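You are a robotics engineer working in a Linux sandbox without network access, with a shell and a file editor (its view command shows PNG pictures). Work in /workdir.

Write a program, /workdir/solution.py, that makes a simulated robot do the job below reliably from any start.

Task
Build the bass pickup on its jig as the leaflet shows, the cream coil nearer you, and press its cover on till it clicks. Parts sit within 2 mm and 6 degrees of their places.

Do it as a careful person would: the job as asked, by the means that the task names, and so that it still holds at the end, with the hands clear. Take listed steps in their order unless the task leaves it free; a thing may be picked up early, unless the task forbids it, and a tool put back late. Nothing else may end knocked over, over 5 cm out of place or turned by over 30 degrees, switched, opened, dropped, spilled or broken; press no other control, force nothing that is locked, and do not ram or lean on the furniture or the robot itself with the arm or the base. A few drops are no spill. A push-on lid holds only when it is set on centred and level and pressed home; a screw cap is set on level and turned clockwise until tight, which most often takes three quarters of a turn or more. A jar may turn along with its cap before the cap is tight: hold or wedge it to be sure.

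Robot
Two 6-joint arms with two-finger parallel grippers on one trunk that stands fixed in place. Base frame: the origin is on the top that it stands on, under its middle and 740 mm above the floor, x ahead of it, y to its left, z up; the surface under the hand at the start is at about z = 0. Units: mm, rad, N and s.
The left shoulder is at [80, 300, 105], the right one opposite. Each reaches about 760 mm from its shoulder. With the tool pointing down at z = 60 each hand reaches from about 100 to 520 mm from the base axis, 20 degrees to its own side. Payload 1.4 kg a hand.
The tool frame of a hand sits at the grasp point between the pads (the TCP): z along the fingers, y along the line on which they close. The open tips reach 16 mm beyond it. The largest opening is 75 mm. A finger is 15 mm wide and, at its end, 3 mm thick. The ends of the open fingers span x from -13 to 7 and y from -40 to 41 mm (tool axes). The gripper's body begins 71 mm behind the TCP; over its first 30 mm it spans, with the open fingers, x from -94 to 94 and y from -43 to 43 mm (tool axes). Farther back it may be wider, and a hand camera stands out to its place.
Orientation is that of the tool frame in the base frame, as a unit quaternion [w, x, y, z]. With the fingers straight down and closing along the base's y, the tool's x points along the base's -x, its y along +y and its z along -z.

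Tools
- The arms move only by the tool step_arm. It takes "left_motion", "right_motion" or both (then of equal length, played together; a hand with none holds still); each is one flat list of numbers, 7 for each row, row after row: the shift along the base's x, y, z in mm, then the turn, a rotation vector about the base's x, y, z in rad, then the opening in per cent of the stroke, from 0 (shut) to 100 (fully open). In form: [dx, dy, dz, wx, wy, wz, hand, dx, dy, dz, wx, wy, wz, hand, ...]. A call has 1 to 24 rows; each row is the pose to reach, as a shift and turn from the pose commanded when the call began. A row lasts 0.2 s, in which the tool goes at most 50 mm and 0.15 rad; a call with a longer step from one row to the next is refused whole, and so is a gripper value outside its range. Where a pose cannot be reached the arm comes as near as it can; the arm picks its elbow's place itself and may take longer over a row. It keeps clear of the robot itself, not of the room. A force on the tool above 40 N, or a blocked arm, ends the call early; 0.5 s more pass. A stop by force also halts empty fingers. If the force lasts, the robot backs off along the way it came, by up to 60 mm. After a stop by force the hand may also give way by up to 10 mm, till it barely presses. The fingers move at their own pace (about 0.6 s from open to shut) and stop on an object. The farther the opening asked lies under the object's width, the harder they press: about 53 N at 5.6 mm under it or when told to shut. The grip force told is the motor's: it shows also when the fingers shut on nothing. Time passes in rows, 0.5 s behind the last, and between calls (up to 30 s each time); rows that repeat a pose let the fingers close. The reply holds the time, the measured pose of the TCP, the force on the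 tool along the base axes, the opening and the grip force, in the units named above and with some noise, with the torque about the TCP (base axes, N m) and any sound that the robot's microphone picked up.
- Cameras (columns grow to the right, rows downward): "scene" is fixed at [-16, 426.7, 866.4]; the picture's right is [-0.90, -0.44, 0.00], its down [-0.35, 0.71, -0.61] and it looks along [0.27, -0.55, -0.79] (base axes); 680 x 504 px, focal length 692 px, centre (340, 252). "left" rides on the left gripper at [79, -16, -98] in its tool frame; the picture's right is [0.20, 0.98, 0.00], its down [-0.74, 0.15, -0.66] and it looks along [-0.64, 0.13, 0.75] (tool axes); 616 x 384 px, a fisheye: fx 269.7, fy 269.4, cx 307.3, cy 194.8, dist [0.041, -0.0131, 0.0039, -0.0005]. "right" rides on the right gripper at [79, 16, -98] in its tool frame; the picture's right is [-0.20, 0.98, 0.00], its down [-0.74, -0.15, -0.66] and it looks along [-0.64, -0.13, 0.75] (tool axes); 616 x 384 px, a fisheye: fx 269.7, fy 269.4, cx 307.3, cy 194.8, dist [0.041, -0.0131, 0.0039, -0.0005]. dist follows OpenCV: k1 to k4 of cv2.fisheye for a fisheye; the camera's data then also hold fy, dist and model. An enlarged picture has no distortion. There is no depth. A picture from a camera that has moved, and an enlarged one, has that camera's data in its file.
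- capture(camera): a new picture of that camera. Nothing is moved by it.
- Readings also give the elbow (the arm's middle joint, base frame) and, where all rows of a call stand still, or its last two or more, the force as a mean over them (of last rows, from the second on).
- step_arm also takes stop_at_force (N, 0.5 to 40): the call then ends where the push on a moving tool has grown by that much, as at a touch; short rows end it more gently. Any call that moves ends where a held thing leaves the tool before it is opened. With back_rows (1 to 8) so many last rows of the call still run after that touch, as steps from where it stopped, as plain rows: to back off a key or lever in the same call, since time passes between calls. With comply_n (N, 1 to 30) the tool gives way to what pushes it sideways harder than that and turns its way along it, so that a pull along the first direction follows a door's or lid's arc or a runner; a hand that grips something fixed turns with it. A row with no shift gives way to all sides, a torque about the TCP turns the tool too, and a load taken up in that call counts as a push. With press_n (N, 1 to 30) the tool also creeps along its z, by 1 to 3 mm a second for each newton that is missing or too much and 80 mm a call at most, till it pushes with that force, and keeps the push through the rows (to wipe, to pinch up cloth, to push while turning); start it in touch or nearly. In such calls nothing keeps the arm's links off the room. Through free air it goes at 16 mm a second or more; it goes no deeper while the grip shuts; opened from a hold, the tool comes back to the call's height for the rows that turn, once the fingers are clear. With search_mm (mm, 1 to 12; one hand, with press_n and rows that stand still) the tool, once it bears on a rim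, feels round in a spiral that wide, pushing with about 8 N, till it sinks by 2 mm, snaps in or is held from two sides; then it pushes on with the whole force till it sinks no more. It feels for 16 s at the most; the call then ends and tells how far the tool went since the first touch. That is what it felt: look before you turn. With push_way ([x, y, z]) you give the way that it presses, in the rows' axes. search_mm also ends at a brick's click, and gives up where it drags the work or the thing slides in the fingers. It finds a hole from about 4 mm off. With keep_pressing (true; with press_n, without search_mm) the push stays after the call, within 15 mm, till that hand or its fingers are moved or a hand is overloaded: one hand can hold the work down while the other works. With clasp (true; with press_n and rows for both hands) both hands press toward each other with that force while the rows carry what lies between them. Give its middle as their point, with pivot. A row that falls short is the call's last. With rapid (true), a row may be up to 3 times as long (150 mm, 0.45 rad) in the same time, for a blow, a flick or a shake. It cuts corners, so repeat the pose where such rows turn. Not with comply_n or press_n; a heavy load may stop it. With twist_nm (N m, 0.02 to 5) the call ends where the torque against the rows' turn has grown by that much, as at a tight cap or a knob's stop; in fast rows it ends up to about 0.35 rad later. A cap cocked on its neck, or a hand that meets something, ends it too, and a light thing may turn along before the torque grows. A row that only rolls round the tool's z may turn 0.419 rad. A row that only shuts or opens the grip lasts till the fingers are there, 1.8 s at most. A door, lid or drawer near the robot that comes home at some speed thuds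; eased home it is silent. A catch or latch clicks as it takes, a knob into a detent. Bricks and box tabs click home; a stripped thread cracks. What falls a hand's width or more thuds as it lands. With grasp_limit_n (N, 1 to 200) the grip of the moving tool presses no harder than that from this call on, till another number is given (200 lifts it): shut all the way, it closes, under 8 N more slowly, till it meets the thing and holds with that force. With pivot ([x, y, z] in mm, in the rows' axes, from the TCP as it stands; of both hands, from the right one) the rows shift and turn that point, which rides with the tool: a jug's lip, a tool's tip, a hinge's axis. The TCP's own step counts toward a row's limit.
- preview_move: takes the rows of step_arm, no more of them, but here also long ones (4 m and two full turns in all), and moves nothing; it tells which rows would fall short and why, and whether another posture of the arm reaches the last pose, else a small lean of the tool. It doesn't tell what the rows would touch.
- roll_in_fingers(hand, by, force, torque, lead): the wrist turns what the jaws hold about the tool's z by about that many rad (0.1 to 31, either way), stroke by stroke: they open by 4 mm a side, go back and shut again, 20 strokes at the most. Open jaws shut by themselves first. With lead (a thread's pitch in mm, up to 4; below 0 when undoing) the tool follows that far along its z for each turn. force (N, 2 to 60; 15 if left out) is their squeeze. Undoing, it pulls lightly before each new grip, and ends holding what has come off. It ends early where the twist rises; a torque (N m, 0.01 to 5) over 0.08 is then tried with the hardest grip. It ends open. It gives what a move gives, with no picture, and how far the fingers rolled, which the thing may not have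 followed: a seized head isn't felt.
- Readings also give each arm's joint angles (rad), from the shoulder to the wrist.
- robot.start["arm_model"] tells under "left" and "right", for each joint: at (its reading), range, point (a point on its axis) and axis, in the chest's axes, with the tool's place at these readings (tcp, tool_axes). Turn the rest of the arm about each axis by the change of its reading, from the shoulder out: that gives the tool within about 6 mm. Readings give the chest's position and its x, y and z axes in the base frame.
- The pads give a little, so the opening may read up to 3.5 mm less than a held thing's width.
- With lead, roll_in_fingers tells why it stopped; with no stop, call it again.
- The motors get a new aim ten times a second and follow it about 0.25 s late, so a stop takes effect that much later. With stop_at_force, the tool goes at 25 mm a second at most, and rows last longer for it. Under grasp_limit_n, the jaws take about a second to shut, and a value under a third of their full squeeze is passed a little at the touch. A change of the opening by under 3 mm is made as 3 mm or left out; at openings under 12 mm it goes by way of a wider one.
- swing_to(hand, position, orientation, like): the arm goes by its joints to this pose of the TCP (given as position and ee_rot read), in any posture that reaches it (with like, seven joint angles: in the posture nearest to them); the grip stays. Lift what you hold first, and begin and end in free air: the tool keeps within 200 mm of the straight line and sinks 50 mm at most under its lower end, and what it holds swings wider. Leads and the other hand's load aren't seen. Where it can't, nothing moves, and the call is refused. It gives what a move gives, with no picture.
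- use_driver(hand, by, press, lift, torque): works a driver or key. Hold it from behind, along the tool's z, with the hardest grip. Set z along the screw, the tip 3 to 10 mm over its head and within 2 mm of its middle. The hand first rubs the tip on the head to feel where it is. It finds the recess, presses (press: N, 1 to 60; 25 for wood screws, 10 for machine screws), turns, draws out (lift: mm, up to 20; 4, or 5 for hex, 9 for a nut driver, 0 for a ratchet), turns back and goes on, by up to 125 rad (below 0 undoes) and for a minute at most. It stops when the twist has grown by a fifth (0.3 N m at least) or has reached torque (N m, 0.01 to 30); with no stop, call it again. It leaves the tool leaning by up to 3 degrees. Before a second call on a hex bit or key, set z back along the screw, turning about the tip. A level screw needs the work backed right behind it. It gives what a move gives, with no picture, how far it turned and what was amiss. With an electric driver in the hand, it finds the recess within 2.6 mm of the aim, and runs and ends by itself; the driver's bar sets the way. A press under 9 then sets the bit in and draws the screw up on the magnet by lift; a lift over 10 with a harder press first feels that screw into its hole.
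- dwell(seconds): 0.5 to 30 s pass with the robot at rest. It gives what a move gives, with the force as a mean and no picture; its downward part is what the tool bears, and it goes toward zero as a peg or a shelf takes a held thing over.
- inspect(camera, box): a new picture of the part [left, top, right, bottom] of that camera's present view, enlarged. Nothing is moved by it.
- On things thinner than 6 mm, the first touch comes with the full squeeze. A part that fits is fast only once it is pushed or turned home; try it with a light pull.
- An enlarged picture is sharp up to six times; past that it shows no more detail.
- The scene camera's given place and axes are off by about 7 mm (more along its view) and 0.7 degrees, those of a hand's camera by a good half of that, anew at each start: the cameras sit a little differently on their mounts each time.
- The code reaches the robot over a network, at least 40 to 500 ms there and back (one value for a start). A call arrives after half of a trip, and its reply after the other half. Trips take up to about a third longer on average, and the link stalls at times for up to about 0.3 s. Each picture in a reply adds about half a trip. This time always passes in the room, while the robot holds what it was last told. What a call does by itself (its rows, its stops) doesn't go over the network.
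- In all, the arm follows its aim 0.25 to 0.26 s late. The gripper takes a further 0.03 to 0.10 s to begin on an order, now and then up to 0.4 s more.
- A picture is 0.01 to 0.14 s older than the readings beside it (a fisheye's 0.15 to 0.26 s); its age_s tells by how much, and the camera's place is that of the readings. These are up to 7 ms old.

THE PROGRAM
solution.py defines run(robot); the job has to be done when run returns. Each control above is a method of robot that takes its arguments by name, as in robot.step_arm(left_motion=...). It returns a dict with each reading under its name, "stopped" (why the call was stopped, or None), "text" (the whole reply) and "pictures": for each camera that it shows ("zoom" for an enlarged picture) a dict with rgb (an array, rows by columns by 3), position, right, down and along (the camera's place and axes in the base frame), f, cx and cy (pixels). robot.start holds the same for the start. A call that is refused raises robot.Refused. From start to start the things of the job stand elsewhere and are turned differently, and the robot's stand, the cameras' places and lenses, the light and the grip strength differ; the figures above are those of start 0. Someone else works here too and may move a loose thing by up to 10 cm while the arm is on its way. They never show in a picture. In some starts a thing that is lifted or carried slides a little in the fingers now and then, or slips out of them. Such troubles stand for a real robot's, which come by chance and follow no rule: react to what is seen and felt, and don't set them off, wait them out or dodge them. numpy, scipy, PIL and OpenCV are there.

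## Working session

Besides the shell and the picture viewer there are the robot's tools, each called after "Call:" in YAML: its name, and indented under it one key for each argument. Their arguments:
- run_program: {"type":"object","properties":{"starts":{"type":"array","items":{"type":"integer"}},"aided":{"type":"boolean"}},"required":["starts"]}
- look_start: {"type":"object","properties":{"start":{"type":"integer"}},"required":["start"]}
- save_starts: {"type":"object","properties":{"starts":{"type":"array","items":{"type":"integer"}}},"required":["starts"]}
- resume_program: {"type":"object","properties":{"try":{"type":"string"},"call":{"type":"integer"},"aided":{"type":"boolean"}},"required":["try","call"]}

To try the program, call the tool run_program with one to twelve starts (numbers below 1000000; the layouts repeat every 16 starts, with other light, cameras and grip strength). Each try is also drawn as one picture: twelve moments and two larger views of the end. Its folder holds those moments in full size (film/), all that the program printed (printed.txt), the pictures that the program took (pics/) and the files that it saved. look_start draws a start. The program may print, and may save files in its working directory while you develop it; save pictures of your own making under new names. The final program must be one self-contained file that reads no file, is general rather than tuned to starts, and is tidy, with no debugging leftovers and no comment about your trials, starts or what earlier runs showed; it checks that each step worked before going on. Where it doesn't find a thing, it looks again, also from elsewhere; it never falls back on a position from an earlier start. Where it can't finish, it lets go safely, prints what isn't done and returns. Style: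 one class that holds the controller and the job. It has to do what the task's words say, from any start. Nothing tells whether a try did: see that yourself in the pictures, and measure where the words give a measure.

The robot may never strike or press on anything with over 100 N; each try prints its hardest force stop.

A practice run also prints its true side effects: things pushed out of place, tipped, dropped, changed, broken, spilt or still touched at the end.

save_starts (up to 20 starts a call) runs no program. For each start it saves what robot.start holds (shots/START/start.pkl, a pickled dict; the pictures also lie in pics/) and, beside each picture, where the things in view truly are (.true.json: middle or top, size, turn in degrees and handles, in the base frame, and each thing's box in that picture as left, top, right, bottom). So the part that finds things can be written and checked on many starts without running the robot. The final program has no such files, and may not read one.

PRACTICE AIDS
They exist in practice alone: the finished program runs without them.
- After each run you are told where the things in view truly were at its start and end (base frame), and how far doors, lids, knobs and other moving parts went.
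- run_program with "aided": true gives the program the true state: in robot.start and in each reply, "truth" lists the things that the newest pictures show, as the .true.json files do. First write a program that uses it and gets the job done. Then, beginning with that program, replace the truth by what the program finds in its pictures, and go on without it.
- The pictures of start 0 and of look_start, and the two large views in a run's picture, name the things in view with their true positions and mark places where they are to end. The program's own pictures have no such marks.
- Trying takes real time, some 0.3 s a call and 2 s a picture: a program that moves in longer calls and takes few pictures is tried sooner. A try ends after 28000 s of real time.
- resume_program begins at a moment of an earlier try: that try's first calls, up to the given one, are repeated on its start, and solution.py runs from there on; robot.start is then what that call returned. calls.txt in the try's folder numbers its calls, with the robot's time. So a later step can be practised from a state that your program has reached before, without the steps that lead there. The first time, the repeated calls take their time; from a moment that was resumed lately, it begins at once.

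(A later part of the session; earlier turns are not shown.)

```bash
cd /workdir; cat dev/src/f_find.py dev/src/g_job.py
```

```text
    # --------------------------------------------------------------------- finding

    def has_tint(self, view, kind, pose):
        red, green, blue = colour_at(view, apply(pose, KINDS[kind].face)) / self.wood
        tint = np.array([(red + green + blue) / 3, green / red, blue / green])
        return (tint > KINDS[kind].tint[0]).all() and (tint < KINDS[kind].tint[1]).all()

    def search(self, kind, views, scales):
        """The places where the views show a loose part of this kind, the likeliest first."""
        model, hits, found = KINDS[kind], [], []
        tilts = ((0, 0), (0, 12), (0, -12), (10, 0), (-10, 0)) if kind == "plate" else ((0, 0),)
        sigma = spread(4, 6, 6 if kind == "plate" else 2, 3)
        for view in views:
            for score, pose in match_outline(view, model.edges, model.level, 3 + 2 * model.count, scales):
                if score > 0.2 and self.has_tint(view, kind, pose):
                    fits = [fit_edges(view, pose @ turn(0, *tilt), model.edges, sigma) for tilt in tilts]
                    fit = max(fits, key=lambda fit: fit.share)
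                    hits.append((score * fit.share ** 2, fit.pose))
        for rating, pose in sorted(hits, key=lambda hit: -hit[0])[:12]:
            part = new_thing(kind, pose)
            if rating > 0.1 and all(norm(pose[:2, 3] - other.pose[:2, 3]) > 8 for other in found):
                shares = self.locate(part, views, sigma / 2, 4)
                part.rating = rating * np.mean(shares + [0.6])
                middle = apply(part.pose, (0, 0, model.top / 2))
                if -3 < middle[2] < 60 and self.clearance(middle + [0, 0, 4]) > -1:
                    found.append(part)
        return sorted(found, key=lambda part: -part.rating)

    def grid(self, step):
        """Points of the bench's top within the arm's reach."""
        xs, ys = np.arange(-130, 520, step), np.arange(-190, 500, step)
        return apply(self.shoulder, np.stack(np.meshgrid(xs, ys, [0]), -1)[:, :, 0])

    def find_mat(self):
        grid = self.grid(2) + [0, 0, 8]
        green = overhead(self.views, grid, lambda rgb: np.float32(rgb[..., 1] > rgb[..., ::2].max(2) + 1))[0]
        x, y = np.meshgrid(np.arange(-210, 211, 2), np.arange(-210, 211, 2))
        options = []
        for yaw in range(0, 360, 2):
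            along, across = apply(turn(-yaw), np.stack([x, y, 0 * x], -1)).transpose(2, 0, 1)[:2]
            inside = np.maximum(np.abs(along) - 190, np.abs(across) - 62)
            rack = (np.abs(along - 128) < 62) & (np.abs(across - 15) < 39)
            score = cv2.filter2D(green, -1, np.float32((inside < 12) * np.where((inside < 0) & ~rack, 1, -1)),
                                 borderType=cv2.BORDER_CONSTANT)
            options.append((score.max(), yaw, grid.reshape(-1, 3)[score.argmax(), :2]))
        score, yaw, place = max(options, key=lambda option: option[0])
        self.note("mat", score, yaw, place)  #D
        if score > 3000:
            mat = new_thing("mat", shift(*place) @ turn(yaw))
            self.locate(mat, self.views, spread(3, 0.5, 0.1, 1), 6, 0.3)
            mat.pose = shift(*mat.pose[:2, 3]) @ turn(heading(mat.pose))
            self.things.append(mat)

    def find_poles(self, views, grid):
        """Grey discs and stripes on the bench or the mat, as poles with their ratings."""
        balance = np.float32([1, 0.77, 0.53] / self.wood)
        level = np.median([np.median((view.rgb * balance).mean(2)[view.mask == 0]) for view in views])

        def steel(rgb):
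            rgb = rgb * balance
            return np.sqrt(np.clip((1.5 * rgb.min(2) - 0.5 * rgb.max(2)) / level, 0, 2.2))

        floor = np.zeros(grid.shape[:2])
        for mat in self.parts("mat"):
            floor[distances(mat, grid + [0, 0, 1]) < 0] = 8
        yaws = range(0, 180, 15)
        standing, lying = (overhead(views, grid + (floor + z)[..., None] * [0, 0, 1], steel) for z in (24, 7))
        ratings = np.array([stands_out(standing[0], 0, 0) * standing[1]]
                           + [stands_out(lying[0], np.radians(yaw), 7.5) * lying[1] for yaw in yaws])
        best, poles = ratings.max(0), []
        while best.max() > 0.1:
            row, column = np.unravel_index(best.argmax(), best.shape)
            choice, pose = ratings[:, row, column].argmax(), shift(*grid[row, column, :2], floor[row, column])
            if choice:
                pose = pose @ shift(z=4.75) @ turn(yaws[choice - 1], 90) @ shift(z=-12)
            poles.append(new_thing("pole", pose))
            poles[-1].rating = best.max()
            cv2.circle(best, (int(column), int(row)), 20 if choice else 11, 0, -1)
        return [pole for pole in poles if self.on_open_ground(apply(pole.pose, (0, 0, 12)))]

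    def on_open_ground(self, point):
        others = [thing for thing in self.things if thing.kind not in ("bench", "mat", "pole")]
        return all(distances(thing, point[:2].tolist() + [thing.pose[2, 3] + 1]) > 3 for thing in others)

    def bare_bench(self, grid):
        """Which points lie on the stretch of wood, with the mat, that the jig stands on."""
        balance = np.float32([1, 0.77, 0.53] / self.wood)
        colour = overhead(self.views, grid, lambda rgb: 1 - (rgb * balance).min(2) / ((rgb * balance).max(2) + 1e-4))[0]
        wood = cv2.morphologyEx(np.uint8(cv2.medianBlur(colour, 5) > 0.17), cv2.MORPH_OPEN, np.ones((7, 7)))
        labels = cv2.connectedComponents(wood)[1]
        own = labels.flat[norm(grid - self.jig.pose[:3, 3] - [60, 0, 0], axis=2).argmin()] or np.bincount(labels[wood > 0]).argmax()
        return cv2.morphologyEx(np.uint8(labels == own), cv2.MORPH_CLOSE, np.ones((17, 17)))

    def find_parts(self, thorough=False):
        """Makes the map of the loose things anew from the survey's views."""
        self.things = [thing for thing in self.things if thing.built or thing.kind in ("bench", "trunk", "shoulder", "jig")]
        self.find_mat()
        for kind in ("plate", "cover", "black coil", "cream coil", "magnet", "spacer"):
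            wanted = KINDS[kind].count - len(self.parts(kind, built=True))
            if wanted:
                scales = (0.96, 1, 1.05, 1.1, 1.16) if thorough else (0.98, 1.04) if kind == "plate" else (1,)
                found = self.search(kind, self.views, scales)
                self.note("found", kind, *[np.r_[p.pose[:3, 3], p.rating] for p in found[:wanted + 1]])  #D
                self.things += found[:wanted]
        grid = self.grid(1)
        bench = grid[self.bare_bench(grid) > 0][::7]
        poles = [pole for pole in self.find_poles(self.views, grid)
                 if norm(bench[:, :2] - apply(pole.pose, (0, 0, 12))[:2], axis=1).min() < 7]
        self.note("poles", *["%d,%d,%d:%.2f" % (*apply(p.pose, (0, 0, 12)), p.rating) for p in poles[:12]])  #D
        self.things += poles[:11 - len(self.parts("pole", built=True))]
        for thing in self.things[3:]:
            x, y = KINDS[thing.kind].blocks[0][3:5]
            self.ground += list(apply(thing.pose, corners(x + 5, y + 5, 0, 0))[::2, :2])

    def choose(self, kind):
        """The loose part of this kind to take next; the bench is searched again if none is known."""
        for thorough in (False, True):
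            if not self.parts(kind):
                self.survey(12 * thorough)
                self.find_parts(thorough)
        if not self.parts(kind):
            raise self.Setback(f"no {kind} was found")
        return max(self.parts(kind), key=lambda part: part.rating)

    def track_pole(self, view, pole, rough):
        lying = lean(pole.pose) > 45
        sigma = np.r_[0.3, 3, 3, np.radians([10, 0.1, 0.1])] if lying else spread(3, 0.3, 0.1, 0.1)
        start = new_thing("pole", pole.pose)
        if rough:
            middle = apply(pole.pose, (0, 0, 12))
            grid = np.stack(np.meshgrid(np.arange(-45, 46), np.arange(-45, 46), [0]), -1)[:, :, 0] + middle * [1, 1, 0]
            near = [other for other in self.find_poles([view], grid) if norm(apply(other.pose, (0, 0, 12)) - middle) < 14]
            if not near:
                return Record(share=0)
            start = near[0]
            if (lean(start.pose) > 45) != lying:
                pole.pose = start.pose
                return self.track_pole(view, pole, False)
            start.pose = min(self.alike("pole", start.pose), key=lambda pose: norm(offset(pose, pole.pose)[3:]))
        return fit_edges(view, start.pose, pole_edges(apply(inv(start.pose), view.camera[:3, 3])), sigma, reach=3 if rough else 6)

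    def track(self, part, rough):
        """Corrects a loose part's pose from a new picture; tells whether it lay about where it was expected."""
        view = self.look(WIDE if rough else CLOSE)
        if part.kind == "pole":
            before = part.pose
            fit = self.track_pole(view, part, rough)
            if fit.share: self.fitted(view, part, fit)  #D
        else:
            before, sigma = part.pose, spread(4, 3, 3, 4) if rough else spread(2, 2, 1.5, 2)
            fit = self.fit(view, part, sigma, 9 if rough else 4)
            if fit.share < 0.85 and rough:
                self.forget(part)
                fits = [self.fit(view, other, sigma) for other in self.search(part.kind, [view], (0.96, 1, 1.05))[:2]]
                fit = max([fit] + [other for other in fits if other.share > fit.share + 0.08], key=lambda fit: fit.share)
                self.things.append(part)
            if not self.has_tint(view, part.kind, fit.pose):
                fit.share = 0
        if fit.share < 0.6:
            self.forget(part)
            raise self.Setback(f"the {part.kind} is not where it was seen")
        part.pose = fit.pose
        moved = offset(before, fit.pose)
        return norm(moved[:3]) < 8 and norm(moved[3:]) < (0.3 if part.kind == "pole" else 0.07)

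    # -------------------------------------------------------------------- planning

    def awkwardness(self, hand, gap, part):
        """A cost for a hand that is near other things, or over ground that has not been seen clear."""
        cloud = hand_cloud(gap)
        points = apply(shift(z=1.5) @ hand, cloud)
        near = [thing for thing in self.things if thing is not part
                and (thing.kind in ("bench", "mat") or norm(thing.pose[:2, 3] - hand[:2, 3]) < 240)]
        room = np.array([(distances(thing, points) + 0.07 * cloud[:, 2]).min() for thing in near])
        sides = ConvexHull(self.ground).equations
        outside = (points[:, :2] @ sides[:, :2].T + sides[:, 2]).max(1) - 0.4 * points[:, 2]
        return (np.exp((1 - np.maximum(room, -2)) / 1.5) + 10 * np.maximum(-room, 0)).sum() \
            + (max(outside.max(), 0) / 20) ** 2 + ((180 - lean(hand)) / 16) ** 2

    def grasps(self, part):
        """The ways to take a part: its pose in the hand, the yaws that it allows, and a cost."""
        kind = KINDS[part.kind]
        if part.kind == "pole" and lean(part.pose) > 45:
            for tilt in (-70, -62, -55, -48, 55, 62):
                dip = 5.6 * np.cos(np.radians(tilt)) - 3.9
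                yield inv(shift(dip * np.sign(-tilt), 0, 17.5) @ turn(0, -tilt) @ DOWN), 0
            return
        for tilt, along in product((0, 10, 18, 25, 32, 39, -10, -20, -28), (0,) if part.kind == "pole" else (0, -9, 9, -18, 18)):
            dip = 0 if part.kind == "pole" else 5.6 * abs(np.sin(np.radians(tilt)))
            yield inv(shift(along, 0, kind.grip + dip) @ turn(0, -tilt) @ DOWN), (along / kind.leeway) ** 2

    def alike(self, kind, pose):
        """The poses in which a part looks the same."""
        if kind == "pole" and lean(pose) > 45:
            level = shift(*apply(pose, (0, 0, 12))) @ turn(np.degrees(np.arctan2(pose[1, 2], pose[0, 2])))
            return [level @ turn(yaw, 90) @ turn(spin) @ shift(z=-12) for yaw in (0, 180) for spin in (0, 180)]
        return [pose @ turn(yaw) for yaw in range(0, 360, 15 if kind == "pole" else 180)]

    def best_reachable(self, options, rise):
        """The cheapest of (cost, hand pose, ...) that the arm reaches, and from above."""
        for option in sorted(options, key=lambda option: option[0]):
            hand = option[1]
            if self.within_reach(hand) and self.within_reach(shift(z=rise) @ hand, 0.02):
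                return option
        return None

    def plan_release(self, part, grasp, seat):
        """A cost, the hand's pose with the part seated, that pose of the part, and the height to let go at."""
        kind, options = KINDS[part.kind], []
        gap = max(kind.width + 6, 12.5)
        fingers = hand_cloud(gap)
        for pose in self.alike(part.kind, seat):
            hand = pose @ inv(grasp)
            if self.within_reach(hand):
                lifts = np.arange(0, kind.drop + 0.01, kind.drop / 12)
                points = apply(hand, fingers) + lifts[:, None, None] * [0, 0, 1]
                free = self.clearance(points, part).min(1) > -0.05
                lift = lifts[free.argmax()] if free.any() else kind.drop
                options.append((self.awkwardness(shift(z=lift) @ hand, gap, part) + lift / 3, hand, pose, lift))
        return self.best_reachable(options, kind.lead + 12)

    def plan_pick(self, part, seat):
        """The hand's pose in the part's frame and its opening for the best way to its seat."""
        kind, options = KINDS[part.kind], []
        for grasp, cost in self.grasps(part):
            for pose, spare in product(self.alike(part.kind, part.pose), (16, 8)):
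                hand, gap = pose @ inv(grasp), kind.width + spare
                if hand[2, 2] < -0.5:
                    repeats = sum(norm(offset(hand, old) * [1, 1, 1, 40, 40, 40]) < 6 for old in self.tried)
                    options.append((cost + 4 * repeats + (spare < 16), hand, gap, grasp))
        releases, best = {}, (np.inf,)
        for cost, hand, gap, grasp in sorted(options, key=lambda option: option[0] + ((180 - lean(option[1])) / 16) ** 2):
            if cost + ((180 - lean(hand)) / 16) ** 2 > best[0]:
                break
            if self.within_reach(hand) and self.within_reach(shift(z=CRUISE - hand[2, 3]) @ hand, 0.02):
                cost += self.awkwardness(hand, gap, part)
                if cost < best[0]:
                    if id(grasp) not in releases:
                        releases[id(grasp)] = self.plan_release(part, grasp, seat)
                    if releases[id(grasp)] and cost + releases[id(grasp)][0] < best[0]:
                        best = (cost + releases[id(grasp)][0], hand, gap, grasp)
        if best[0] == np.inf:
            raise self.Setback(f"no grasp of the {part.kind} is within reach")
        self.note("plan", best[0], 180 - lean(best[1]), heading(best[1] @ DOWN), best[2], releases[id(best[3])][3])  #D
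        part.pose = best[1] @ best[3]
        return inv(best[3]), best[2]
```

```bash
cd /workdir; cat dev/src/h_hand.py dev/src/z_dev.py dev/hook.py dev/build.py dev/show.py
```

```text
    # -------------------------------------------------------------------- handling

    def check_grip(self):
        if self.held and self.gap < KINDS[self.held.kind].width - 4.2:
            part, self.held = self.held, None
            self.forget(part)
            raise self.Setback(f"the {part.kind} slipped out of the fingers")

    def approach(self, part, seat):
        """Brings the open hand over a part; gives the hand's pose for the grasp in the part's frame."""
        for _ in range(3):
            grip, self.opening = self.plan_pick(part, seat)
            hand = part.pose @ grip
            self.travel(shift(z=max(CRUISE - hand[2, 3], 20)) @ hand)
            if self.track(part, rough=True):
                return grip
        raise self.Setback(f"the {part.kind} does not stay in one place")

    def pick(self, part, seat):
        kind = KINDS[part.kind]
        grip = self.approach(part, seat)
        self.tried.append(part.pose @ grip)
        self.glide(shift(z=min(kind.top - kind.grip, 8) + 7) @ part.pose @ grip, 15)
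        if not self.track(part, rough=False):
            raise self.Setback(f"the {part.kind} has moved")
        hand = part.pose @ grip
        self.glide(shift(z=6) @ hand, 6, stop_at_force=9)
        for _ in range(4):
            self.glide(hand, 4, stop_at_force=9)
            miss = offset(self.hand, hand)
            self.note("down", miss[:3], self.reading["right_wrist_force"])  #D
            if norm(miss[:2]) < 1.5 and abs(self.hand[2, 3] - hand[2, 3]) < 0.7:
                break
        if self.hand[2, 3] - hand[2, 3] > min(kind.top - kind.grip - 0.8, 3):
            raise self.Setback(f"the fingers did not get down beside the {part.kind}")
        self.close_on(part)

    def close_on(self, part):
        kind = KINDS[part.kind]
        self.set_opening(0, grasp_limit_n=kind.squeeze)
        self.note("grip", self.gap, self.reading["right_grip_force"])  #D
        if not kind.width - 3.8 < self.gap < kind.width + 0.7:
            self.set_opening(kind.width + 12)
            self.forget(part)
            raise self.Setback(f"the fingers did not close on the {part.kind}")
        seen = inv(self.hand) @ part.pose
        middle = apply(seen, (0, 0, kind.grip))
        pitch = np.degrees(np.arctan2(-seen[0, 2], -seen[2, 2]))
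        part.grasp = shift(middle[0], 0, middle[2]) @ DOWN @ turn(0, pitch) @ shift(z=-kind.grip)
        self.note("grasp", offset(part.grasp, seen) * [1, 1, 1, 57, 57, 57])  #D
        self.held, part.home = part, self.hand
        self.take_in(self.reading)
        self.sight_held(self.look(CLOSE))

    def aim(self, host, local):
        """From a new picture, the pose that the held part has to reach."""
        self.check_grip()
        view = self.look(WIDE if host is self.jig else CLOSE)
        self.sight_held(view)
        drift = self.sight_build(view)
        if host is self.jig:
            return drift @ host.pose @ local
        view.camera = inv(drift) @ view.camera
        return drift @ self.fit(view, host, spread(0.25, 0.05, 0.05, 0.25), 2).pose @ local

    def line_up(self, host, local):
        """Brings the held part to just over its seat, and gives that seat."""
        part, kind = self.held, KINDS[self.held.kind]
        ends = corners(*kind.blocks[0][3:5], 0, 0)
        for look in range(4):
            seat = self.aim(host, local)
            miss = np.abs(apply(inv(seat) @ part.pose, ends) - ends)[:, :2].max()
            self.note("aim", offset(seat, part.pose) * [1, 1, 1, 57, 57, 57], miss)  #D
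            if look == 3 or miss < 0.5 * look + 0.3 and part.pose[2, 3] < seat[2, 3] + kind.lead + 7:
                return seat
            self.glide(shift(z=kind.lead + 4.5) @ seat @ inv(part.grasp), 12, shake=True)

    def wiggle(self, radius, twist, force):
        """Circles and twists under a light push, so that the held part finds its way in."""
        start, poses = self.pose_at(self.q), []
        for k in range(22):
            size = min(1, k / 4, (21 - k) / 8)
            spin = turn(size * twist * np.sin(1.6 * k))[:3, :3]
            poses.append(frame(spin @ start[:3, :3], start[:3, 3] + size * radius * np.array([np.cos(k), np.sin(k), 0])))
        self.play(poses + poses[-1:], press_n=force, push_way=[0, 0, -1])

    def place(self, part, host, local):
        kind = KINDS[part.kind]
        plan = self.plan_release(part, part.grasp, host.pose @ local)
        if not plan:
            raise self.Setback(f"the {part.kind} cannot be brought to its seat as it is held")
        _, hand, pose, lift = plan
        local = inv(host.pose) @ pose
        self.travel(shift(z=max(kind.lead + 12, CRUISE - pose[2, 3])) @ hand)
        for radius in (2, 3, 4):
            seat = self.line_up(host, local)
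            self.glide(shift(z=kind.lead - 1) @ seat @ inv(part.grasp), 2.5)
            self.note("touch", offset(seat, part.pose) * [1, 1, 1, 57, 57, 57], self.reading["right_wrist_force"])  #D
            self.wiggle(radius, 0 if part.kind == "pole" else radius / 2, 2 + radius / 3)
            self.note("at", offset(seat, part.pose) * [1, 1, 1, 57, 57, 57], lift, self.reading["right_wrist_force"])  #D
            self.check_grip()
            height = offset(self.aim(host, local), part.pose)[2]
            self.note("vis", height)  #D
            if height < kind.caught:
                return self.let_go()
            self.glide(shift(z=kind.lead + 4.5) @ seat @ inv(part.grasp), 4, shake=True)
        raise self.Setback(f"the {part.kind} does not go into its seat")

    def let_go(self):
        width = KINDS[self.held.kind].width
        self.held = None
        self.set_opening(max(width + 6, 12.5))
        self.glide(shift(z=22) @ self.hand, 6)

    def put_back(self):
        """Sets the held part down where it was taken from."""
        part = self.held
        self.travel(shift(z=max(CRUISE - part.home[2, 3], 20)) @ part.home)
        self.glide(shift(z=6) @ part.home, 10, stop_at_force=9)
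        self.play([self.pose_at(self.q)] * 8, press_n=2, push_way=[0, 0, -1])
        self.let_go()

    def press(self, part, force):
        """Pushes on the middle of a part with the shut fingers; tells whether that made a click."""
        top = shift(*apply(part.pose, (0, 0, KINDS[part.kind].top))) @ turn(heading(self.jig.pose))
        plan = self.best_reachable([(tilt, top @ turn(yaw, -tilt) @ DOWN) for yaw in (180, 0) for tilt in (0, 10)], 20)
        if not plan:
            raise self.Setback(f"the {part.kind} cannot be reached to press it")
        self.set_opening(0)
        self.travel(shift(z=16) @ plan[1])
        self.glide(shift(z=7) @ plan[1], 8, shake=True)
        self.glide(shift(z=2) @ plan[1], 4)
        self.play([self.pose_at(self.q)] * 12, press_n=force, push_way=[0, 0, -1])
        self.note("press", force, offset(plan[1], self.hand)[:3], self.reading["right_wrist_force"])  #D
        clicked = "click" in self.reading["text"].lower()
        self.glide(shift(z=22) @ plan[1], 8)
        return clicked

    def seat_error(self, part, seat):
        """Looks at a part that was let go; gives how far its worst corner is off its seat, across and upward."""
        views = []
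        for side in (0, -55) if part.kind in ("magnet", "spacer") else (0,):
            if side:
                self.glide(shift(*self.hand[:3, 1] * [side, side, 0]) @ self.hand, 20)
            views.append(self.look(CLOSE))
            views[-1].camera = inv(self.sight_build(views[-1])) @ views[-1].camera
        starts, fits = [shift(z=z) @ seat for z in np.linspace(0, min(KINDS[part.kind].lead, 12), 4)], []
        for part.pose in starts:
            if part.kind == "pole":
                fit = self.fit(views[0], part, spread(0.25, 2, 0.3, 0.1), 4)
                fits.append((fit.share, fit.pose))
            else:
                self.locate(part, views, spread(1.5, 1.5, 2, 1.5), 4, 0.2)
                fits.append((min(self.locate(part, views, spread(0.3, 0.3, 0.7, 0.3), 2, 0.2), default=0), part.pose))
        share, part.pose = max(fits, key=lambda fit: fit[0])
        ends = corners(*KINDS[part.kind].blocks[0][3:5], 0, 0)
        miss = np.abs(apply(inv(seat) @ part.pose, ends) - ends)
        self.note("SEAT", offset(seat, part.pose) * [1, 1, 1, 57, 57, 57], miss[:, :2].max(), miss[:, 2].max(), [f[0] for f in fits])  #D
        if share < 0.6:
            self.forget(part)
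            raise self.Setback(f"the {part.kind} does not show in its seat")
        return miss[:, :2].max(), miss[:, 2].max()

    # --------------------------------------------------------------------- the job

    def settle(self, part, seat):
        """Makes sure that a part that was let go is home, with a push where it hangs."""
        across, height = self.seat_error(part, seat)
        if part.kind == "cover" and across < 2.5 and height < 8:
            for force in (20, 30):
                part.clicked = self.press(part, force)
                if part.clicked:
                    break
            across, height = self.seat_error(part, seat)
        elif across < 1.6 and height > 1.1 and KINDS[part.kind].lead > 2:
            self.press(part, 8)
            across, height = self.seat_error(part, seat)
        if across > 1.6 or height > 1.4:
            part.rating = np.inf
            raise self.Setback(f"the {part.kind} is {across:.1f} mm beside and {height:.1f} mm over its seat")
        part.pose = shift(*part.pose[:2, 3], seat[2, 3]) @ turn(heading(part.pose))
        part.built = True

    def build(self, kind, host, local):
        """Takes a part of this kind to its place on the host, trying again after setbacks."""
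        self.tried = []
        for _ in range(8):
            try:
                if self.held:
                    self.put_back()
                part = self.choose(kind)
                self.note("==", kind, part.pose[:3, 3], lean(part.pose), self.reading["t"])  #D
                self.pick(part, host.pose @ local)
                self.place(part, host, local)
                self.settle(part, host.pose @ local)
                return part
            except self.Setback as setback:
                print(f"Trying again: {setback}.")
                self.note("SETBACK", setback)  #D
        raise self.Setback(f"the {kind} could not be put in its place")

    def run(self):
        self.park_left_arm()
        self.survey()
        self.find_jig()
        self.calibrate()
        self.find_parts()
        self.experiment()  #D
        plate = self.build("plate", self.jig, shift(z=JIG))
        self.build("magnet", plate, shift(z=SHEET))
        for y in (19.5, -19.5):
            self.build("spacer", plate, shift(0, y, SHEET))
        coils = [self.build(kind, plate, shift(0, y, SHEET + 6)) for kind, y in (("black coil", ROW), ("cream coil", -ROW))]
        for coil, x in product(coils, POLE_PLACES):
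            self.build("pole", coil, shift(x, 0, -6))
        self.build("cover", plate, shift(z=SHEET))
        self.rise()


import sys, pickle, time, traceback, os
sys.path.insert(0, '/workdir/dev')
np.set_printoptions(precision=2, suppress=True, linewidth=200)


class Counter:
    def __init__(s, r): s.r = r; s.n = 0; s.start = r.start; s.Refused = r.Refused
    def __getattr__(s, k):
        f = getattr(s.r, k)
        def g(**kw):
            s.n += 1
            return f(**kw)
        return g


class Dev(PickupBuilder):
    def __init__(s, robot):
        s.rec = []; s.out = open('notes.txt', 'w'); s.npic = 0
        super().__init__(Counter(robot))
    def note(s, *a):
        f = lambda x: '%.2f' % x if isinstance(x, (float, np.floating)) else str(np.round(x, 2)) if isinstance(x, (np.ndarray, list)) else str(x)
        print('%d' % s.robot.n, *map(f, a), file=s.out, flush=True)
    def odd(s, options):
        ex = [l for l in s.reading['text'].split('\n') if not l.startswith(('t:', 'left_', 'right_', 'chest', 'right joints allow', 'left joints allow'))]
        if ex or s.reading['stopped']: s.note('!!', s.reading['stopped'], ' / '.join(ex)[:170])
    def seen(s, view):
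        view.n = s.robot.n
        s.rec.append(dict(n=view.n, q=view.q, gap=view.gap, camera=view.camera, f=view.f, centre=view.centre, fits=[], held=s.held.kind if s.held else None,
                          things=[(t.kind, t.pose, t.built) for t in s.things]))
    def fitted(s, view, part, fit, edges=None):
        for r in s.rec[::-1]:
            if r['n'] == view.n:
                r['fits'].append((part.kind if part else 'build', view.camera, part.pose if part else None, fit.pose, fit.share, fit.count,
                                  (edges if part is None else s.open_edges(view, part)).astype(np.float32))); break
        if view.n == s.robot.n: s.note('  fit', part.kind if part else 'build', fit.share, fit.count, *([offset(part.pose, fit.pose) * [1, 1, 1, 57, 57, 57]] if part else []))
    def save(s):
        pickle.dump(dict(rec=s.rec, errors=s.errors, mount=s.mount, jig=s.jig and s.jig.pose, start={k: v for k, v in s.robot.start.items()},
                         things=[(t.kind, t.pose, t.built) for t in s.things]), open('log.pkl', 'wb'))


exec(open('/workdir/dev/hook.py').read())


def run(robot):
    d = Hook(robot)
    try:
        d.run()
    except Exception:
        print(traceback.format_exc()[-500:]); d.note(traceback.format_exc()[-600:])
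    d.note('END t', d.reading['t']); d.save()
NAMES={'base plate':'plate','bar magnet':'magnet','maple spacer':'spacer','cream coil':'cream coil','black coil':'black coil','pole piece':'pole','pickup cover':'cover','pickup parts board':'mat'}
class Hook(Dev):
    def build(s,*a):
        try: return super().build(*a)
        finally: s.save()
    def experiment(s):
        s.save();s.set_opening(0);o=[]
        for x,y in((0,0),(0,-62),(0,62),(-100,0),(100,0)):
            p=apply(s.jig.pose,(x,y,1));H=shift(*p[:2],JIG*(x==y))@turn(45)@DOWN
            if x==y or min(distances(t,p) for t in s.things[1:])>11 and min(distances(t,p) for t in s.things[1:] if t.kind not in('jig','mat'))>30:
                s.travel(shift(z=40)@H);s.glide(shift(z=6)@H);s.play([s.pose_at(s.q)]*8,press_n=4);o.append('%d,%d: %.2f'%(x,y,s.hand[2,3]))
        s.note('TOUCH',*o)
import sys,glob,re
mode=sys.argv[1] if len(sys.argv)>1 else 'dev'
F=sorted(glob.glob('/workdir/dev/src/[a-y]_*.py'));s=''.join(open(f).read() for f in F)
if mode=='dev': s+=open('/workdir/dev/src/z_dev.py').read().replace("exec(open('/workdir/dev/hook.py').read())",open('/workdir/dev/hook.py').read())
else: s=''.join(l for l in s.splitlines(True) if not l.rstrip().endswith('#D'))+'\n\ndef run(robot):\n    PickupBuilder(robot).run()\n'
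open(sys.argv[2] if len(sys.argv)>2 else '/workdir/solution.py','w').write(s);compile(s,'solution','exec');print(mode,s.count('\n'),'lines')
# show.py RUN n[:x0,y0,x1,y1] ... [-raw] [-sSIZE]  -> v/s.png
import sys,glob,pickle,json,os
exec(''.join(open(f'/workdir/dev/src/{n}.py').read() for n in('a_head','b_model','c_vision')))
def picfile(run,n): return sorted(glob.glob(f'{run}/pics/*_zoom.png'),key=lambda f:int(os.path.basename(f).split('_')[0]))[n]
def tile(run,arg,size,raw,L):
    n,_,box=arg.partition(':');i=max(k for k,r in enumerate(L['rec']) if r['n']<=int(n));r=L['rec'][i];im=cv2.imread(picfile(run,i))
    b=[int(x) for x in box.split(',')] if box else [0,0,616,616];k=size/(b[2]-b[0])
    im=cv2.resize(im[b[1]:b[3],b[0]:b[2]],None,fx=k,fy=k,interpolation=cv2.INTER_CUBIC if k>1 else cv2.INTER_AREA);best={}
    for f in r['fits']:
        if f[0] not in best or f[4]>best[f[0]][4]: best[f[0]]=f
    hand=None
    for kind,cam,p0,p1,share,count,E in ([] if raw else best.values()):
        v=Record(camera=cam,f=r['f'],centre=r['centre'],mask=np.zeros((616,616),np.uint8));v.mask=masked(v,[apply(cam@inv(L['mount']),x) for x in hand_bodies(r['gap'])])
        for p in visible_edges(v,p1,E.astype(float),v.mask)[2]: cv2.circle(im,tuple(np.rint(((p+.5-b[:2])*k-.5)*16).astype(int)),14,(0,255,0) if kind=='build' else (0,0,255),-1,cv2.LINE_AA,4)
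    cv2.putText(im,os.path.basename(run)[-7:]+' %d '%r['n']+' '.join('%s %.2f'%(k[:5],f[4]) for k,f in best.items()),(3,14),0,.45,(0,255,255),1);return cv2.resize(im,(size,size))
if __name__=='__main__':
    raw='-raw' in sys.argv;size=int(([a[2:] for a in sys.argv if a.startswith('-s')]+[400])[0]);T=[];box=''
    for a in sys.argv[1:]:
        if a.startswith('-b'): box=':'+a[2:] if a[2:] else ''
        elif a.startswith('-'): pass
        elif '_' in a: run=glob.glob('/workdir/runs/'+a.replace('_','_start'))[0];L=pickle.load(open(run+'/log.pkl','rb'))
        else: T.append(tile(run,a if ':' in a else a+box,size,raw,L))
    w=min(len(T),1600//size);T+=[T[0]*0]*(-len(T)%w);cv2.imwrite('/workdir/v/s.png',np.vstack([np.hstack(T[i:i+w]) for i in range(0,len(T),w)]))
```

View /workdir/start0/pics/000_scene.png

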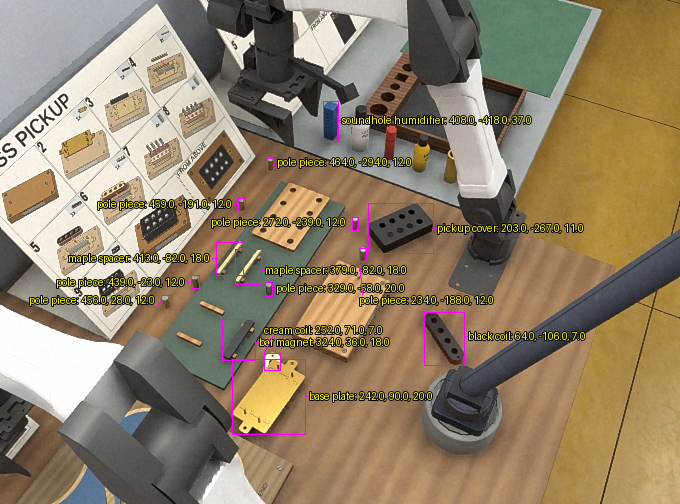

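```bash
cd /workdir; python3 dev/build.py dev
```

```text
dev 1403 lines
```

Call:
run_program:
  starts: [65,67,70,72,74,77]

```text
start 65: the program ran to its end; ended at 641 s after 457 calls; force stops 0; side effects: none; picture: runs/015_start65/film.png
truly, at the start (base frame, mm): base plate middle [165.0, -193.0, 7.0], turned 61.0 degrees; bar magnet middle [374.0, -14.0, 18.0], turned -90.0 degrees; maple spacer middle [463.0, -132.0, 18.0], turned -90.0 degrees; maple spacer middle [429.0, -132.0, 18.0], turned -90.0 degrees; cream coil middle [294.0, -21.0, 7.0], turned -15.0 degrees; black coil middle [135.0, -39.0, 7.0], turned 60.0 degrees; pole piece middle [498.0, -358.0, 12.0], turned -159.0 degrees; pole piece middle [394.0, 81.0, 12.0], turned -177.0 degrees; pole piece middle [508.0, -114.0, 12.0], turned 28.0 degrees; pole piece middle [501.0, -215.0, 12.0], turned 53.0 degrees; pole piece middle [503.0, -183.0, 12.0], turned 107.0 degrees; pole piece middle [377.0, -354.0, 12.0], turned 8.0 degrees; pole piece middle [189.0, -58.0, 12.0], turned 77.0 degrees; pole piece middle [319.0, -273.0, 12.0], turned 10.0 degrees; pickup cover middle [190.0, -335.0, 11.0], turned -44.0 degrees; guitar polish bottle middle [399.0, -468.0, 45.0], turned -90.0 degrees
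truly, at the end (base frame, mm): base plate middle [267.0, -132.0, 25.0], turned 90.0 degrees; bar magnet middle [266.0, -133.0, 23.0], turned -90.0 degrees; maple spacer middle [463.0, -132.0, 18.0], turned -90.0 degrees; maple spacer middle [248.0, -133.0, 23.0], turned -90.0 degrees; cream coil middle [294.0, -21.0, 7.0], turned -15.0 degrees; black coil middle [279.0, -132.0, 32.0], turned 90.0 degrees; pole piece middle [394.0, 81.0, 12.0], turned -177.0 degrees; pole piece middle [508.0, -114.0, 12.0], turned 28.0 degrees; pole piece middle [501.0, -215.0, 12.0], turned 53.0 degrees; pole piece middle [503.0, -183.0, 12.0], turned 107.0 degrees; pole piece middle [377.0, -354.0, 12.0], turned 8.0 degrees; pole piece middle [189.0, -58.0, 12.0], turned 77.0 degrees; pole piece middle [319.0, -273.0, 12.0], turned 10.0 degrees; pickup cover middle [190.0, -335.0, 11.0], turned -44.0 degrees; pickup parts board middle [417.0, -132.0, 8.0], turned -90.0 degrees; short tone bar middle [279.0, 593.0, 7.0], turned 0.0 degrees
Trying again: the magnet is 0.5 mm beside and 1.7 mm over its seat.
Trying again: the magnet is 0.8 mm beside and 1.4 mm over its seat.
Trying again: the spacer is not where it was seen.
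Trying again: the black coil is 1.2 mm beside and 2.0 mm over its seat.
Trying again: the black coil is 1.4 mm beside and 2.4 mm over its seat.
Trying again: the black coil is 1.4 mm beside and 2.3 mm over its seat.
Trying again: the black coil is 1.6 mm beside and 2.1 mm over its seat.
Trying again: the black coil is 1.4 mm beside and 1.7 mm over its seat.
Trying again: the black coil is 1.6 mm beside and 2.2 mm over its seat.
Trying again: the black coil is 1.6 mm beside and 1.6 mm over its seat.
Trying again: the black coil is 1.4 mm beside and 1.8 mm over its seat.
 line 1335, in run
    coils = [self.build(kind, plate, shift(0, y, SHEET + 6)) for kind, y in (("black coil", ROW), ("cream coil", -ROW))]
             ~~~~~~~~~~^^^^^^^^^^^^^^^^^^^^^^^^^^^^^^^^^^^^^
  File "solution.py", line 1385, in build
    try: return super().build(*a)
                ~~~~~~~~~~~~~^^^^
  File "solution.py", line 1322, in build
    raise self.Setback(f"the {kind} could not be put in its place")
<run_path>.PickupBuilder.Setback: the black coil could not be put in its place

start 67: the program ran to its end; ended at 748 s after 442 calls; force stops 0; side effects: none; picture: runs/015_start67/film.png
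truly, at the start (base frame, mm): base plate middle [201.0, 64.0, 7.0], turned 77.0 degrees; bar magnet middle [417.0, 2.0, 18.0], turned -89.0 degrees; maple spacer middle [509.0, -114.0, 18.0], turned -89.0 degrees; maple spacer middle [475.0, -115.0, 18.0], turned -89.0 degrees; cream coil middle [144.0, -149.0, 7.0], turned -144.0 degrees; black coil middle [319.0, 81.0, 7.0], turned -89.0 degrees; pole piece middle [294.0, -183.0, 5.0], turned -14.0 degrees; pole piece middle [426.0, -354.0, 12.0], turned -73.0 degrees; pole piece middle [421.0, -250.0, 20.0], turned 29.0 degrees; pole piece middle [215.0, -23.0, 12.0], turned -59.0 degrees; pole piece middle [412.0, -143.0, 20.0], turned 87.0 degrees; pole piece middle [224.0, -181.0, 12.0], turned 118.0 degrees; pole piece middle [338.0, -313.0, 12.0], turned 0.0 degrees; pole piece middle [181.0, -320.0, 12.0], turned 113.0 degrees; pickup cover middle [323.0, -239.0, 11.0], turned 75.0 degrees; guitar polish bottle middle [399.0, -418.0, 45.0], turned -90.0 degrees
truly, at the end (base frame, mm): base plate middle [267.0, -82.0, 25.0], turned 90.0 degrees; bar magnet middle [267.0, -83.0, 23.0], turned -90.0 degrees; maple spacer middle [287.0, -88.0, 24.0], turned 90.0 degrees; maple spacer middle [248.0, -85.0, 24.0], turned 89.0 degrees; cream coil middle [144.0, -149.0, 7.0], turned -144.0 degrees; black coil middle [279.0, -83.0, 33.0], turned -90.0 degrees; pole piece middle [294.0, -183.0, 5.0], turned -14.0 degrees; pole piece middle [426.0, -354.0, 12.0], turned -73.0 degrees; pole piece middle [421.0, -251.0, 20.0], turned 29.0 degrees; pole piece middle [215.0, -23.0, 12.0], turned -59.0 degrees; pole piece middle [412.0, -143.0, 20.0], turned 87.0 degrees; pole piece middle [224.0, -181.0, 12.0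], turned 118.0 degrees; pickup cover middle [323.0, -239.0, 11.0], turned 75.0 degrees; pickup parts board middle [463.0, -116.0, 8.0], turned -89.0 degrees; short tone bar middle [279.0, 643.0, 7.0], turned 0.0 degrees; long tone bar middle [451.0, 605.0, 7.0], turned 0.0 degrees
Trying again: the fingers did not close on the magnet.
Trying again: the black coil is 0.2 mm beside and 2.8 mm over its seat.
Trying again: the black coil is 0.1 mm beside and 2.1 mm over its seat.
Trying again: the black coil is 0.3 mm beside and 2.4 mm over its seat.
Trying again: the black coil is 0.2 mm beside and 2.6 mm over its seat.
Trying again: the black coil is 0.2 mm beside and 2.3 mm over its seat.
Trying again: the black coil is 0.2 mm beside and 2.6 mm over its seat.
Trying again: the black coil is 0.4 mm beside and 2.9 mm over its seat.
Trying again: the black coil is 0.3 mm beside and 2.0 mm over its seat.
 line 1335, in run
    coils = [self.build(kind, plate, shift(0, y, SHEET + 6)) for kind, y in (("black coil", ROW), ("cream coil", -ROW))]
             ~~~~~~~~~~^^^^^^^^^^^^^^^^^^^^^^^^^^^^^^^^^^^^^
  File "solution.py", line 1385, in build
    try: return super().build(*a)
                ~~~~~~~~~~~~~^^^^
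  File "solution.py", line 1322, in build
    raise self.Setback(f"the {kind} could not be put in its place")
<run_path>.PickupBuilder.Setback: the black coil could not be put in its place

start 70: the program ran to its end; ended at 606 s after 338 calls; force stops 0; side effects: none; picture: runs/015_start70/film.png
truly, at the start (base frame, mm): base plate middle [439.0, -14.0, 22.0], turned -90.0 degrees; bar magnet middle [374.0, -14.0, 18.0], turned -90.0 degrees; maple spacer middle [463.0, -132.0, 18.0], turned -90.0 degrees; maple spacer middle [429.0, -132.0, 18.0], turned -90.0 degrees; cream coil middle [190.0, -182.0, 7.0], turned 120.0 degrees; black coil middle [311.0, 37.0, 7.0], turned -91.0 degrees; pole piece middle [274.0, -281.0, 12.0], turned -57.0 degrees; pole piece middle [445.0, -384.0, 12.0], turned -14.0 degrees; pole piece middle [407.0, -371.0, 12.0], turned -140.0 degrees; pole piece middle [326.0, -232.0, 12.0], turned -171.0 degrees; pole piece middle [254.0, 47.0, 12.0], turned -49.0 degrees; pole piece middle [209.0, -92.0, 12.0], turned -104.0 degrees; pole piece middle [517.0, -159.0, 12.0], turned 36.0 degrees; pole piece middle [175.0, -311.0, 12.0], turned 119.0 degrees; pickup cover middle [67.0, -108.0, 11.0], turned -36.0 degrees; guitar polish bottle middle [399.0, -468.0, 45.0], turned -90.0 degrees
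truly, at the end (base frame, mm): base plate middle [267.0, -132.0, 25.0], turned -90.0 degrees; bar magnet middle [267.0, -133.0, 23.0], turned 90.0 degrees; maple spacer middle [463.0, -132.0, 18.0], turned -90.0 degrees; maple spacer middle [429.0, -132.0, 18.0], turned -90.0 degrees; cream coil middle [190.0, -182.0, 7.0], turned 120.0 degrees; black coil middle [311.0, 37.0, 7.0], turned -91.0 degrees; pole piece middle [274.0, -281.0, 12.0], turned -57.0 degrees; pole piece middle [407.0, -371.0, 12.0], turned -140.0 degrees; pole piece middle [326.0, -232.0, 12.0], turned -171.0 degrees; pole piece middle [254.0, 47.0, 12.0], turned -49.0 degrees; pole piece middle [209.0, -92.0, 12.0], turned -104.0 degrees; pole piece middle [517.0, -159.0, 12.0], turned 36.0 degrees; pole piece middle [175.0, -311.0, 12.0], turned 119.0 degrees; pickup cover middle [67.0, -108.0, 11.0], turned -36.0 degrees; pickup parts board middle [417.0, -132.0, 8.0], turned -90.0 degrees; short tone bar middle [279.0, 593.0, 7.0], turned 0.0 degrees
Trying again: the magnet is 0.6 mm beside and 2.1 mm over its seat.
Trying again: the magnet does not go into its seat.
Trying again: the magnet is 0.4 mm beside and 1.8 mm over its seat.
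Trying again: the magnet does not go into its seat.
Trying again: the magnet is 0.5 mm beside and 2.5 mm over its seat.
Trying again: the magnet does not go into its seat.
Trying again: the fingers did not close on the magnet.
Trying again: the magnet is 0.5 mm beside and 1.4 mm over its seat.
st):
  File "solution.py", line 1400, in run
    d.run()
    ~~~~~^^
  File "solution.py", line 1332, in run
    self.build("magnet", plate, shift(z=SHEET))
    ~~~~~~~~~~^^^^^^^^^^^^^^^^^^^^^^^^^^^^^^^^^
  File "solution.py", line 1385, in build
    try: return super().build(*a)
                ~~~~~~~~~~~~~^^^^
  File "solution.py", line 1322, in build
    raise self.Setback(f"the {kind} could not be put in its place")
<run_path>.PickupBuilder.Setback: the magnet could not be put in its place

start 72: the program ran to its end; ended at 779 s after 465 calls; force stops 0; side effects: none; picture: runs/015_start72/film.png
truly, at the start (base frame, mm): base plate middle [150.0, 15.0, 7.0], turned -56.0 degrees; bar magnet middle [374.0, -14.0, 18.0], turned -90.0 degrees; maple spacer middle [463.0, -132.0, 18.0], turned -90.0 degrees; maple spacer middle [429.0, -132.0, 18.0], turned -90.0 degrees; cream coil middle [241.0, 28.0, 7.0], turned -33.0 degrees; black coil middle [175.0, -79.0, 7.0], turned 29.0 degrees; pole piece middle [175.0, -140.0, 12.0], turned -127.0 degrees; pole piece middle [502.0, -302.0, 12.0], turned 126.0 degrees; pole piece middle [246.0, -267.0, 12.0], turned -49.0 degrees; pole piece middle [495.0, -80.0, 12.0], turned 32.0 degrees; pole piece middle [325.0, -245.0, 12.0], turned 10.0 degrees; pole piece middle [482.0, 73.0, 12.0], turned 46.0 degrees; pole piece middle [489.0, -21.0, 12.0], turned 100.0 degrees; pole piece middle [134.0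, -207.0, 12.0], turned 131.0 degrees; pickup cover middle [187.0, -340.0, 11.0], turned 174.0 degrees; guitar polish bottle middle [399.0, -468.0, 45.0], turned -90.0 degrees
truly, at the end (base frame, mm): base plate middle [267.0, -132.0, 25.0], turned -90.0 degrees; bar magnet middle [267.0, -133.0, 23.0], turned -90.0 degrees; maple spacer middle [287.0, -137.0, 24.0], turned 90.0 degrees; maple spacer middle [248.0, -132.0, 23.0], turned -90.0 degrees; cream coil middle [241.0, 28.0, 7.0], turned -33.0 degrees; black coil middle [279.0, -132.0, 33.0], turned 90.0 degrees; pole piece middle [175.0, -140.0, 12.0], turned -127.0 degrees; pole piece middle [246.0, -267.0, 12.0], turned -49.0 degrees; pole piece middle [495.0, -80.0, 12.0], turned 32.0 degrees; pole piece middle [325.0, -245.0, 12.0], turned 10.0 degrees; pole piece middle [482.0, 73.0, 12.0], turned 46.0 degrees; pole piece middle [489.0, -21.0, 12.0], turned 100.0 degrees; pole piece middle [134.0, -207.0, 12.0], turned 131.0 degrees; pickup cover middle [187.0, -340.0, 11.0], turned 174.0 degrees; pickup parts board middle [417.0, -132.0, 8.0], turned -90.0 degrees; short tone bar middle [279.0, 593.0, 7.0], turned 0.0 degrees
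Trying again: the spacer is not where it was seen.
Trying again: the spacer is not where it was seen.
Trying again: the spacer does not show in its seat.
Trying again: the black coil is 0.4 mm beside and 3.5 mm over its seat.
Trying again: the black coil is 0.3 mm beside and 3.1 mm over its seat.
Trying again: the black coil is 0.8 mm beside and 4.5 mm over its seat.
Trying again: the black coil is 0.4 mm beside and 3.4 mm over its seat.
Trying again: the black coil is 0.9 mm beside and 3.5 mm over its seat.
Trying again: the black coil is 0.5 mm beside and 3.7 mm over its seat.
Trying again: the black coil is 0.3 mm beside and 3.4 mm over its seat.
Trying again: the black coil is 0.5 mm beside and 3.7 mm over its seat.
 line 1335, in run
    coils = [self.build(kind, plate, shift(0, y, SHEET + 6)) for kind, y in (("black coil", ROW), ("cream coil", -ROW))]
             ~~~~~~~~~~^^^^^^^^^^^^^^^^^^^^^^^^^^^^^^^^^^^^^
  File "solution.py", line 1385, in build
    try: return super().build(*a)
                ~~~~~~~~~~~~~^^^^
  File "solution.py", line 1322, in build
    raise self.Setback(f"the {kind} could not be put in its place")
<run_path>.PickupBuilder.Setback: the black coil could not be put in its place

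start 74: the program ran to its end; ended at 1051 s after 564 calls; force stops 0; side effects: none; picture: runs/015_start74/film.png
truly, at the start (base frame, mm): base plate middle [133.0, 7.0, 14.0], turned -15.0 degrees; bar magnet middle [374.0, -14.0, 18.0], turned -90.0 degrees; maple spacer middle [463.0, -132.0, 18.0], turned -90.0 degrees; maple spacer middle [429.0, -132.0, 18.0], turned -90.0 degrees; cream coil middle [126.0, -151.0, 7.0], turned -7.0 degrees; black coil middle [142.0, -39.0, 7.0], turned -167.0 degrees; pole piece middle [368.0, -261.0, 20.0], turned -64.0 degrees; pole piece middle [320.0, -138.0, 12.0], turned -40.0 degrees; pole piece middle [509.0, -300.0, 12.0], turned 7.0 degrees; pole piece middle [502.0, -204.0, 12.0], turned -155.0 degrees; pole piece middle [391.0, -70.0, 20.0], turned -21.0 degrees; pole piece middle [321.0, -235.0, 12.0], turned -124.0 degrees; pole piece middle [374.0, -107.0, 20.0], turned -173.0 degrees; pole piece middle [162.0, -192.0, 12.0], turned -71.0 degrees; pickup cover middle [247.0, -351.0, 11.0], turned -162.0 degrees; guitar polish bottle middle [399.0, -468.0, 45.0], turned -90.0 degrees
truly, at the end (base frame, mm): base plate middle [267.0, -132.0, 25.0], turned 90.0 degrees; bar magnet middle [267.0, -137.0, 24.0], turned -89.0 degrees; maple spacer middle [286.0, -133.0, 23.0], turned 89.0 degrees; maple spacer middle [248.0, -133.0, 23.0], turned 90.0 degrees; cream coil middle [126.0, -151.0, 7.0], turned -7.0 degrees; black coil middle [278.0, -133.0, 33.0], turned 90.0 degrees; pole piece middle [368.0, -261.0, 20.0], turned -64.0 degrees; pole piece middle [320.0, -138.0, 12.0], turned -40.0 degrees; pole piece middle [509.0, -300.0, 12.0], turned 7.0 degrees; pole piece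 middle [502.0, -204.0, 12.0], turned -155.0 degrees; pole piece middle [391.0, -70.0, 20.0], turned -21.0 degrees; pole piece middle [321.0, -235.0, 12.0], turned -124.0 degrees; pole piece middle [374.0, -107.0, 20.0], turned -173.0 degrees; pole piece middle [162.0, -192.0, 12.0], turned -71.0 degrees; pickup cover middle [247.0, -351.0, 11.0], turned -162.0 degrees; pickup parts board middle [417.0, -132.0, 8.0], turned -90.0 degrees
Trying again: the magnet is 0.4 mm beside and 1.6 mm over its seat.
Trying again: the spacer is not where it was seen.
Trying again: the spacer is not where it was seen.
Trying again: the spacer is not where it was seen.
Trying again: the spacer is not where it was seen.
Trying again: the spacer is not where it was seen.
Trying again: the spacer does not show in the fingers.
Trying again: the black coil is 0.2 mm beside and 2.3 mm over its seat.
Trying again: the black coil is 0.3 mm beside and 2.9 mm over its seat.
Trying again: the black coil is 0.2 mm beside and 2.8 mm over its seat.
Trying again: the black coil is 0.4 mm beside and 3.3 mm over its seat.
Trying again: the black coil is 0.2 mm beside and 1.7 mm over its seat.
Trying again: the black coil is 0.2 mm beside and 2.8 mm over its seat.
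Trying again: the black coil is 0.3 mm beside and 2.9 mm over its seat.
Trying again: the black coil is 0.2 mm beside and 2.8 mm over its seat.
 line 1335, in run
    coils = [self.build(kind, plate, shift(0, y, SHEET + 6)) for kind, y in (("black coil", ROW), ("cream coil", -ROW))]
             ~~~~~~~~~~^^^^^^^^^^^^^^^^^^^^^^^^^^^^^^^^^^^^^
  File "solution.py", line 1385, in build
    try: return super().build(*a)
                ~~~~~~~~~~~~~^^^^
  File "solution.py", line 1322, in build
    raise self.Setback(f"the {kind} could not be put in its place")
<run_path>.PickupBuilder.Setback: the black coil could not be put in its place

start 77: the program ran to its end; ended at 547 s after 332 calls; force stops 0; side effects: none; picture: runs/015_start77/film.png
truly, at the start (base frame, mm): base plate middle [266.0, 16.0, 16.0], turned -104.0 degrees; bar magnet middle [374.0, -14.0, 18.0], turned -90.0 degrees; maple spacer middle [463.0, -132.0, 18.0], turned -90.0 degrees; maple spacer middle [429.0, -132.0, 18.0], turned -90.0 degrees; cream coil middle [298.0, 34.0, 7.0], turned -82.0 degrees; black coil middle [151.0, -34.0, 7.0], turned -161.0 degrees; pole piece middle [460.0, -80.0, 20.0], turned 97.0 degrees; pole piece middle [366.0, -250.0, 20.0], turned -21.0 degrees; pole piece middle [345.0, -71.0, 12.0], turned -17.0 degrees; pole piece middle [521.0, -99.0, 12.0], turned -38.0 degrees; pole piece middle [169.0, -152.0, 12.0], turned 98.0 degrees; pole piece middle [399.0, -371.0, 12.0], turned 81.0 degrees; pole piece middle [508.0, 30.0, 12.0], turned 120.0 degrees; pole piece middle [524.0, -58.0, 12.0], turned 58.0 degrees; pickup cover middle [174.0, -227.0, 11.0], turned 149.0 degrees; guitar polish bottle middle [399.0, -468.0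, 45.0], turned -90.0 degrees
truly, at the end (base frame, mm): base plate middle [267.0, -132.0, 25.0], turned -90.0 degrees; bar magnet middle [268.0, -133.0, 23.0], turned -90.0 degrees; maple spacer middle [463.0, -132.0, 18.0], turned -90.0 degrees; maple spacer middle [429.0, -132.0, 18.0], turned -90.0 degrees; cream coil middle [297.0, 34.0, 7.0], turned -83.0 degrees; black coil middle [151.0, -34.0, 7.0], turned -161.0 degrees; pole piece middle [460.0, -80.0, 20.0], turned 97.0 degrees; pole piece middle [366.0, -250.0, 20.0], turned -21.0 degrees; pole piece middle [345.0, -71.0, 12.0], turned -17.0 degrees; pole piece middle [521.0, -99.0, 12.0], turned -38.0 degrees; pole piece middle [169.0, -152.0, 12.0], turned 98.0 degrees; pole piece middle [399.0, -371.0, 12.0], turned 81.0 degrees; pole piece middle [508.0, 30.0, 12.0], turned 120.0 degrees; pole piece middle [524.0, -58.0, 12.0], turned 58.0 degrees; pickup cover middle [174.0, -227.0, 11.0], turned 149.0 degrees; pickup parts board middle [417.0, -132.0, 8.0], turned -90.0 degrees
Trying again: the magnet is 0.6 mm beside and 1.4 mm over its seat.
Trying again: the magnet slipped out of the fingers.
Trying again: the magnet is 0.3 mm beside and 1.4 mm over its seat.
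Trying again: the magnet is 0.4 mm beside and 1.6 mm over its seat.
Trying again: the fingers did not close on the magnet.
Trying again: the magnet does not go into its seat.
Trying again: the fingers did not close on the magnet.
Trying again: the magnet is 0.3 mm beside and 2.0 mm over its seat.
st):
  File "solution.py", line 1400, in run
    d.run()
    ~~~~~^^
  File "solution.py", line 1332, in run
    self.build("magnet", plate, shift(z=SHEET))
    ~~~~~~~~~~^^^^^^^^^^^^^^^^^^^^^^^^^^^^^^^^^
  File "solution.py", line 1385, in build
    try: return super().build(*a)
                ~~~~~~~~~~~~~^^^^
  File "solution.py", line 1322, in build
    raise self.Setback(f"the {kind} could not be put in its place")
<run_path>.PickupBuilder.Setback: the magnet could not be put in its place
```

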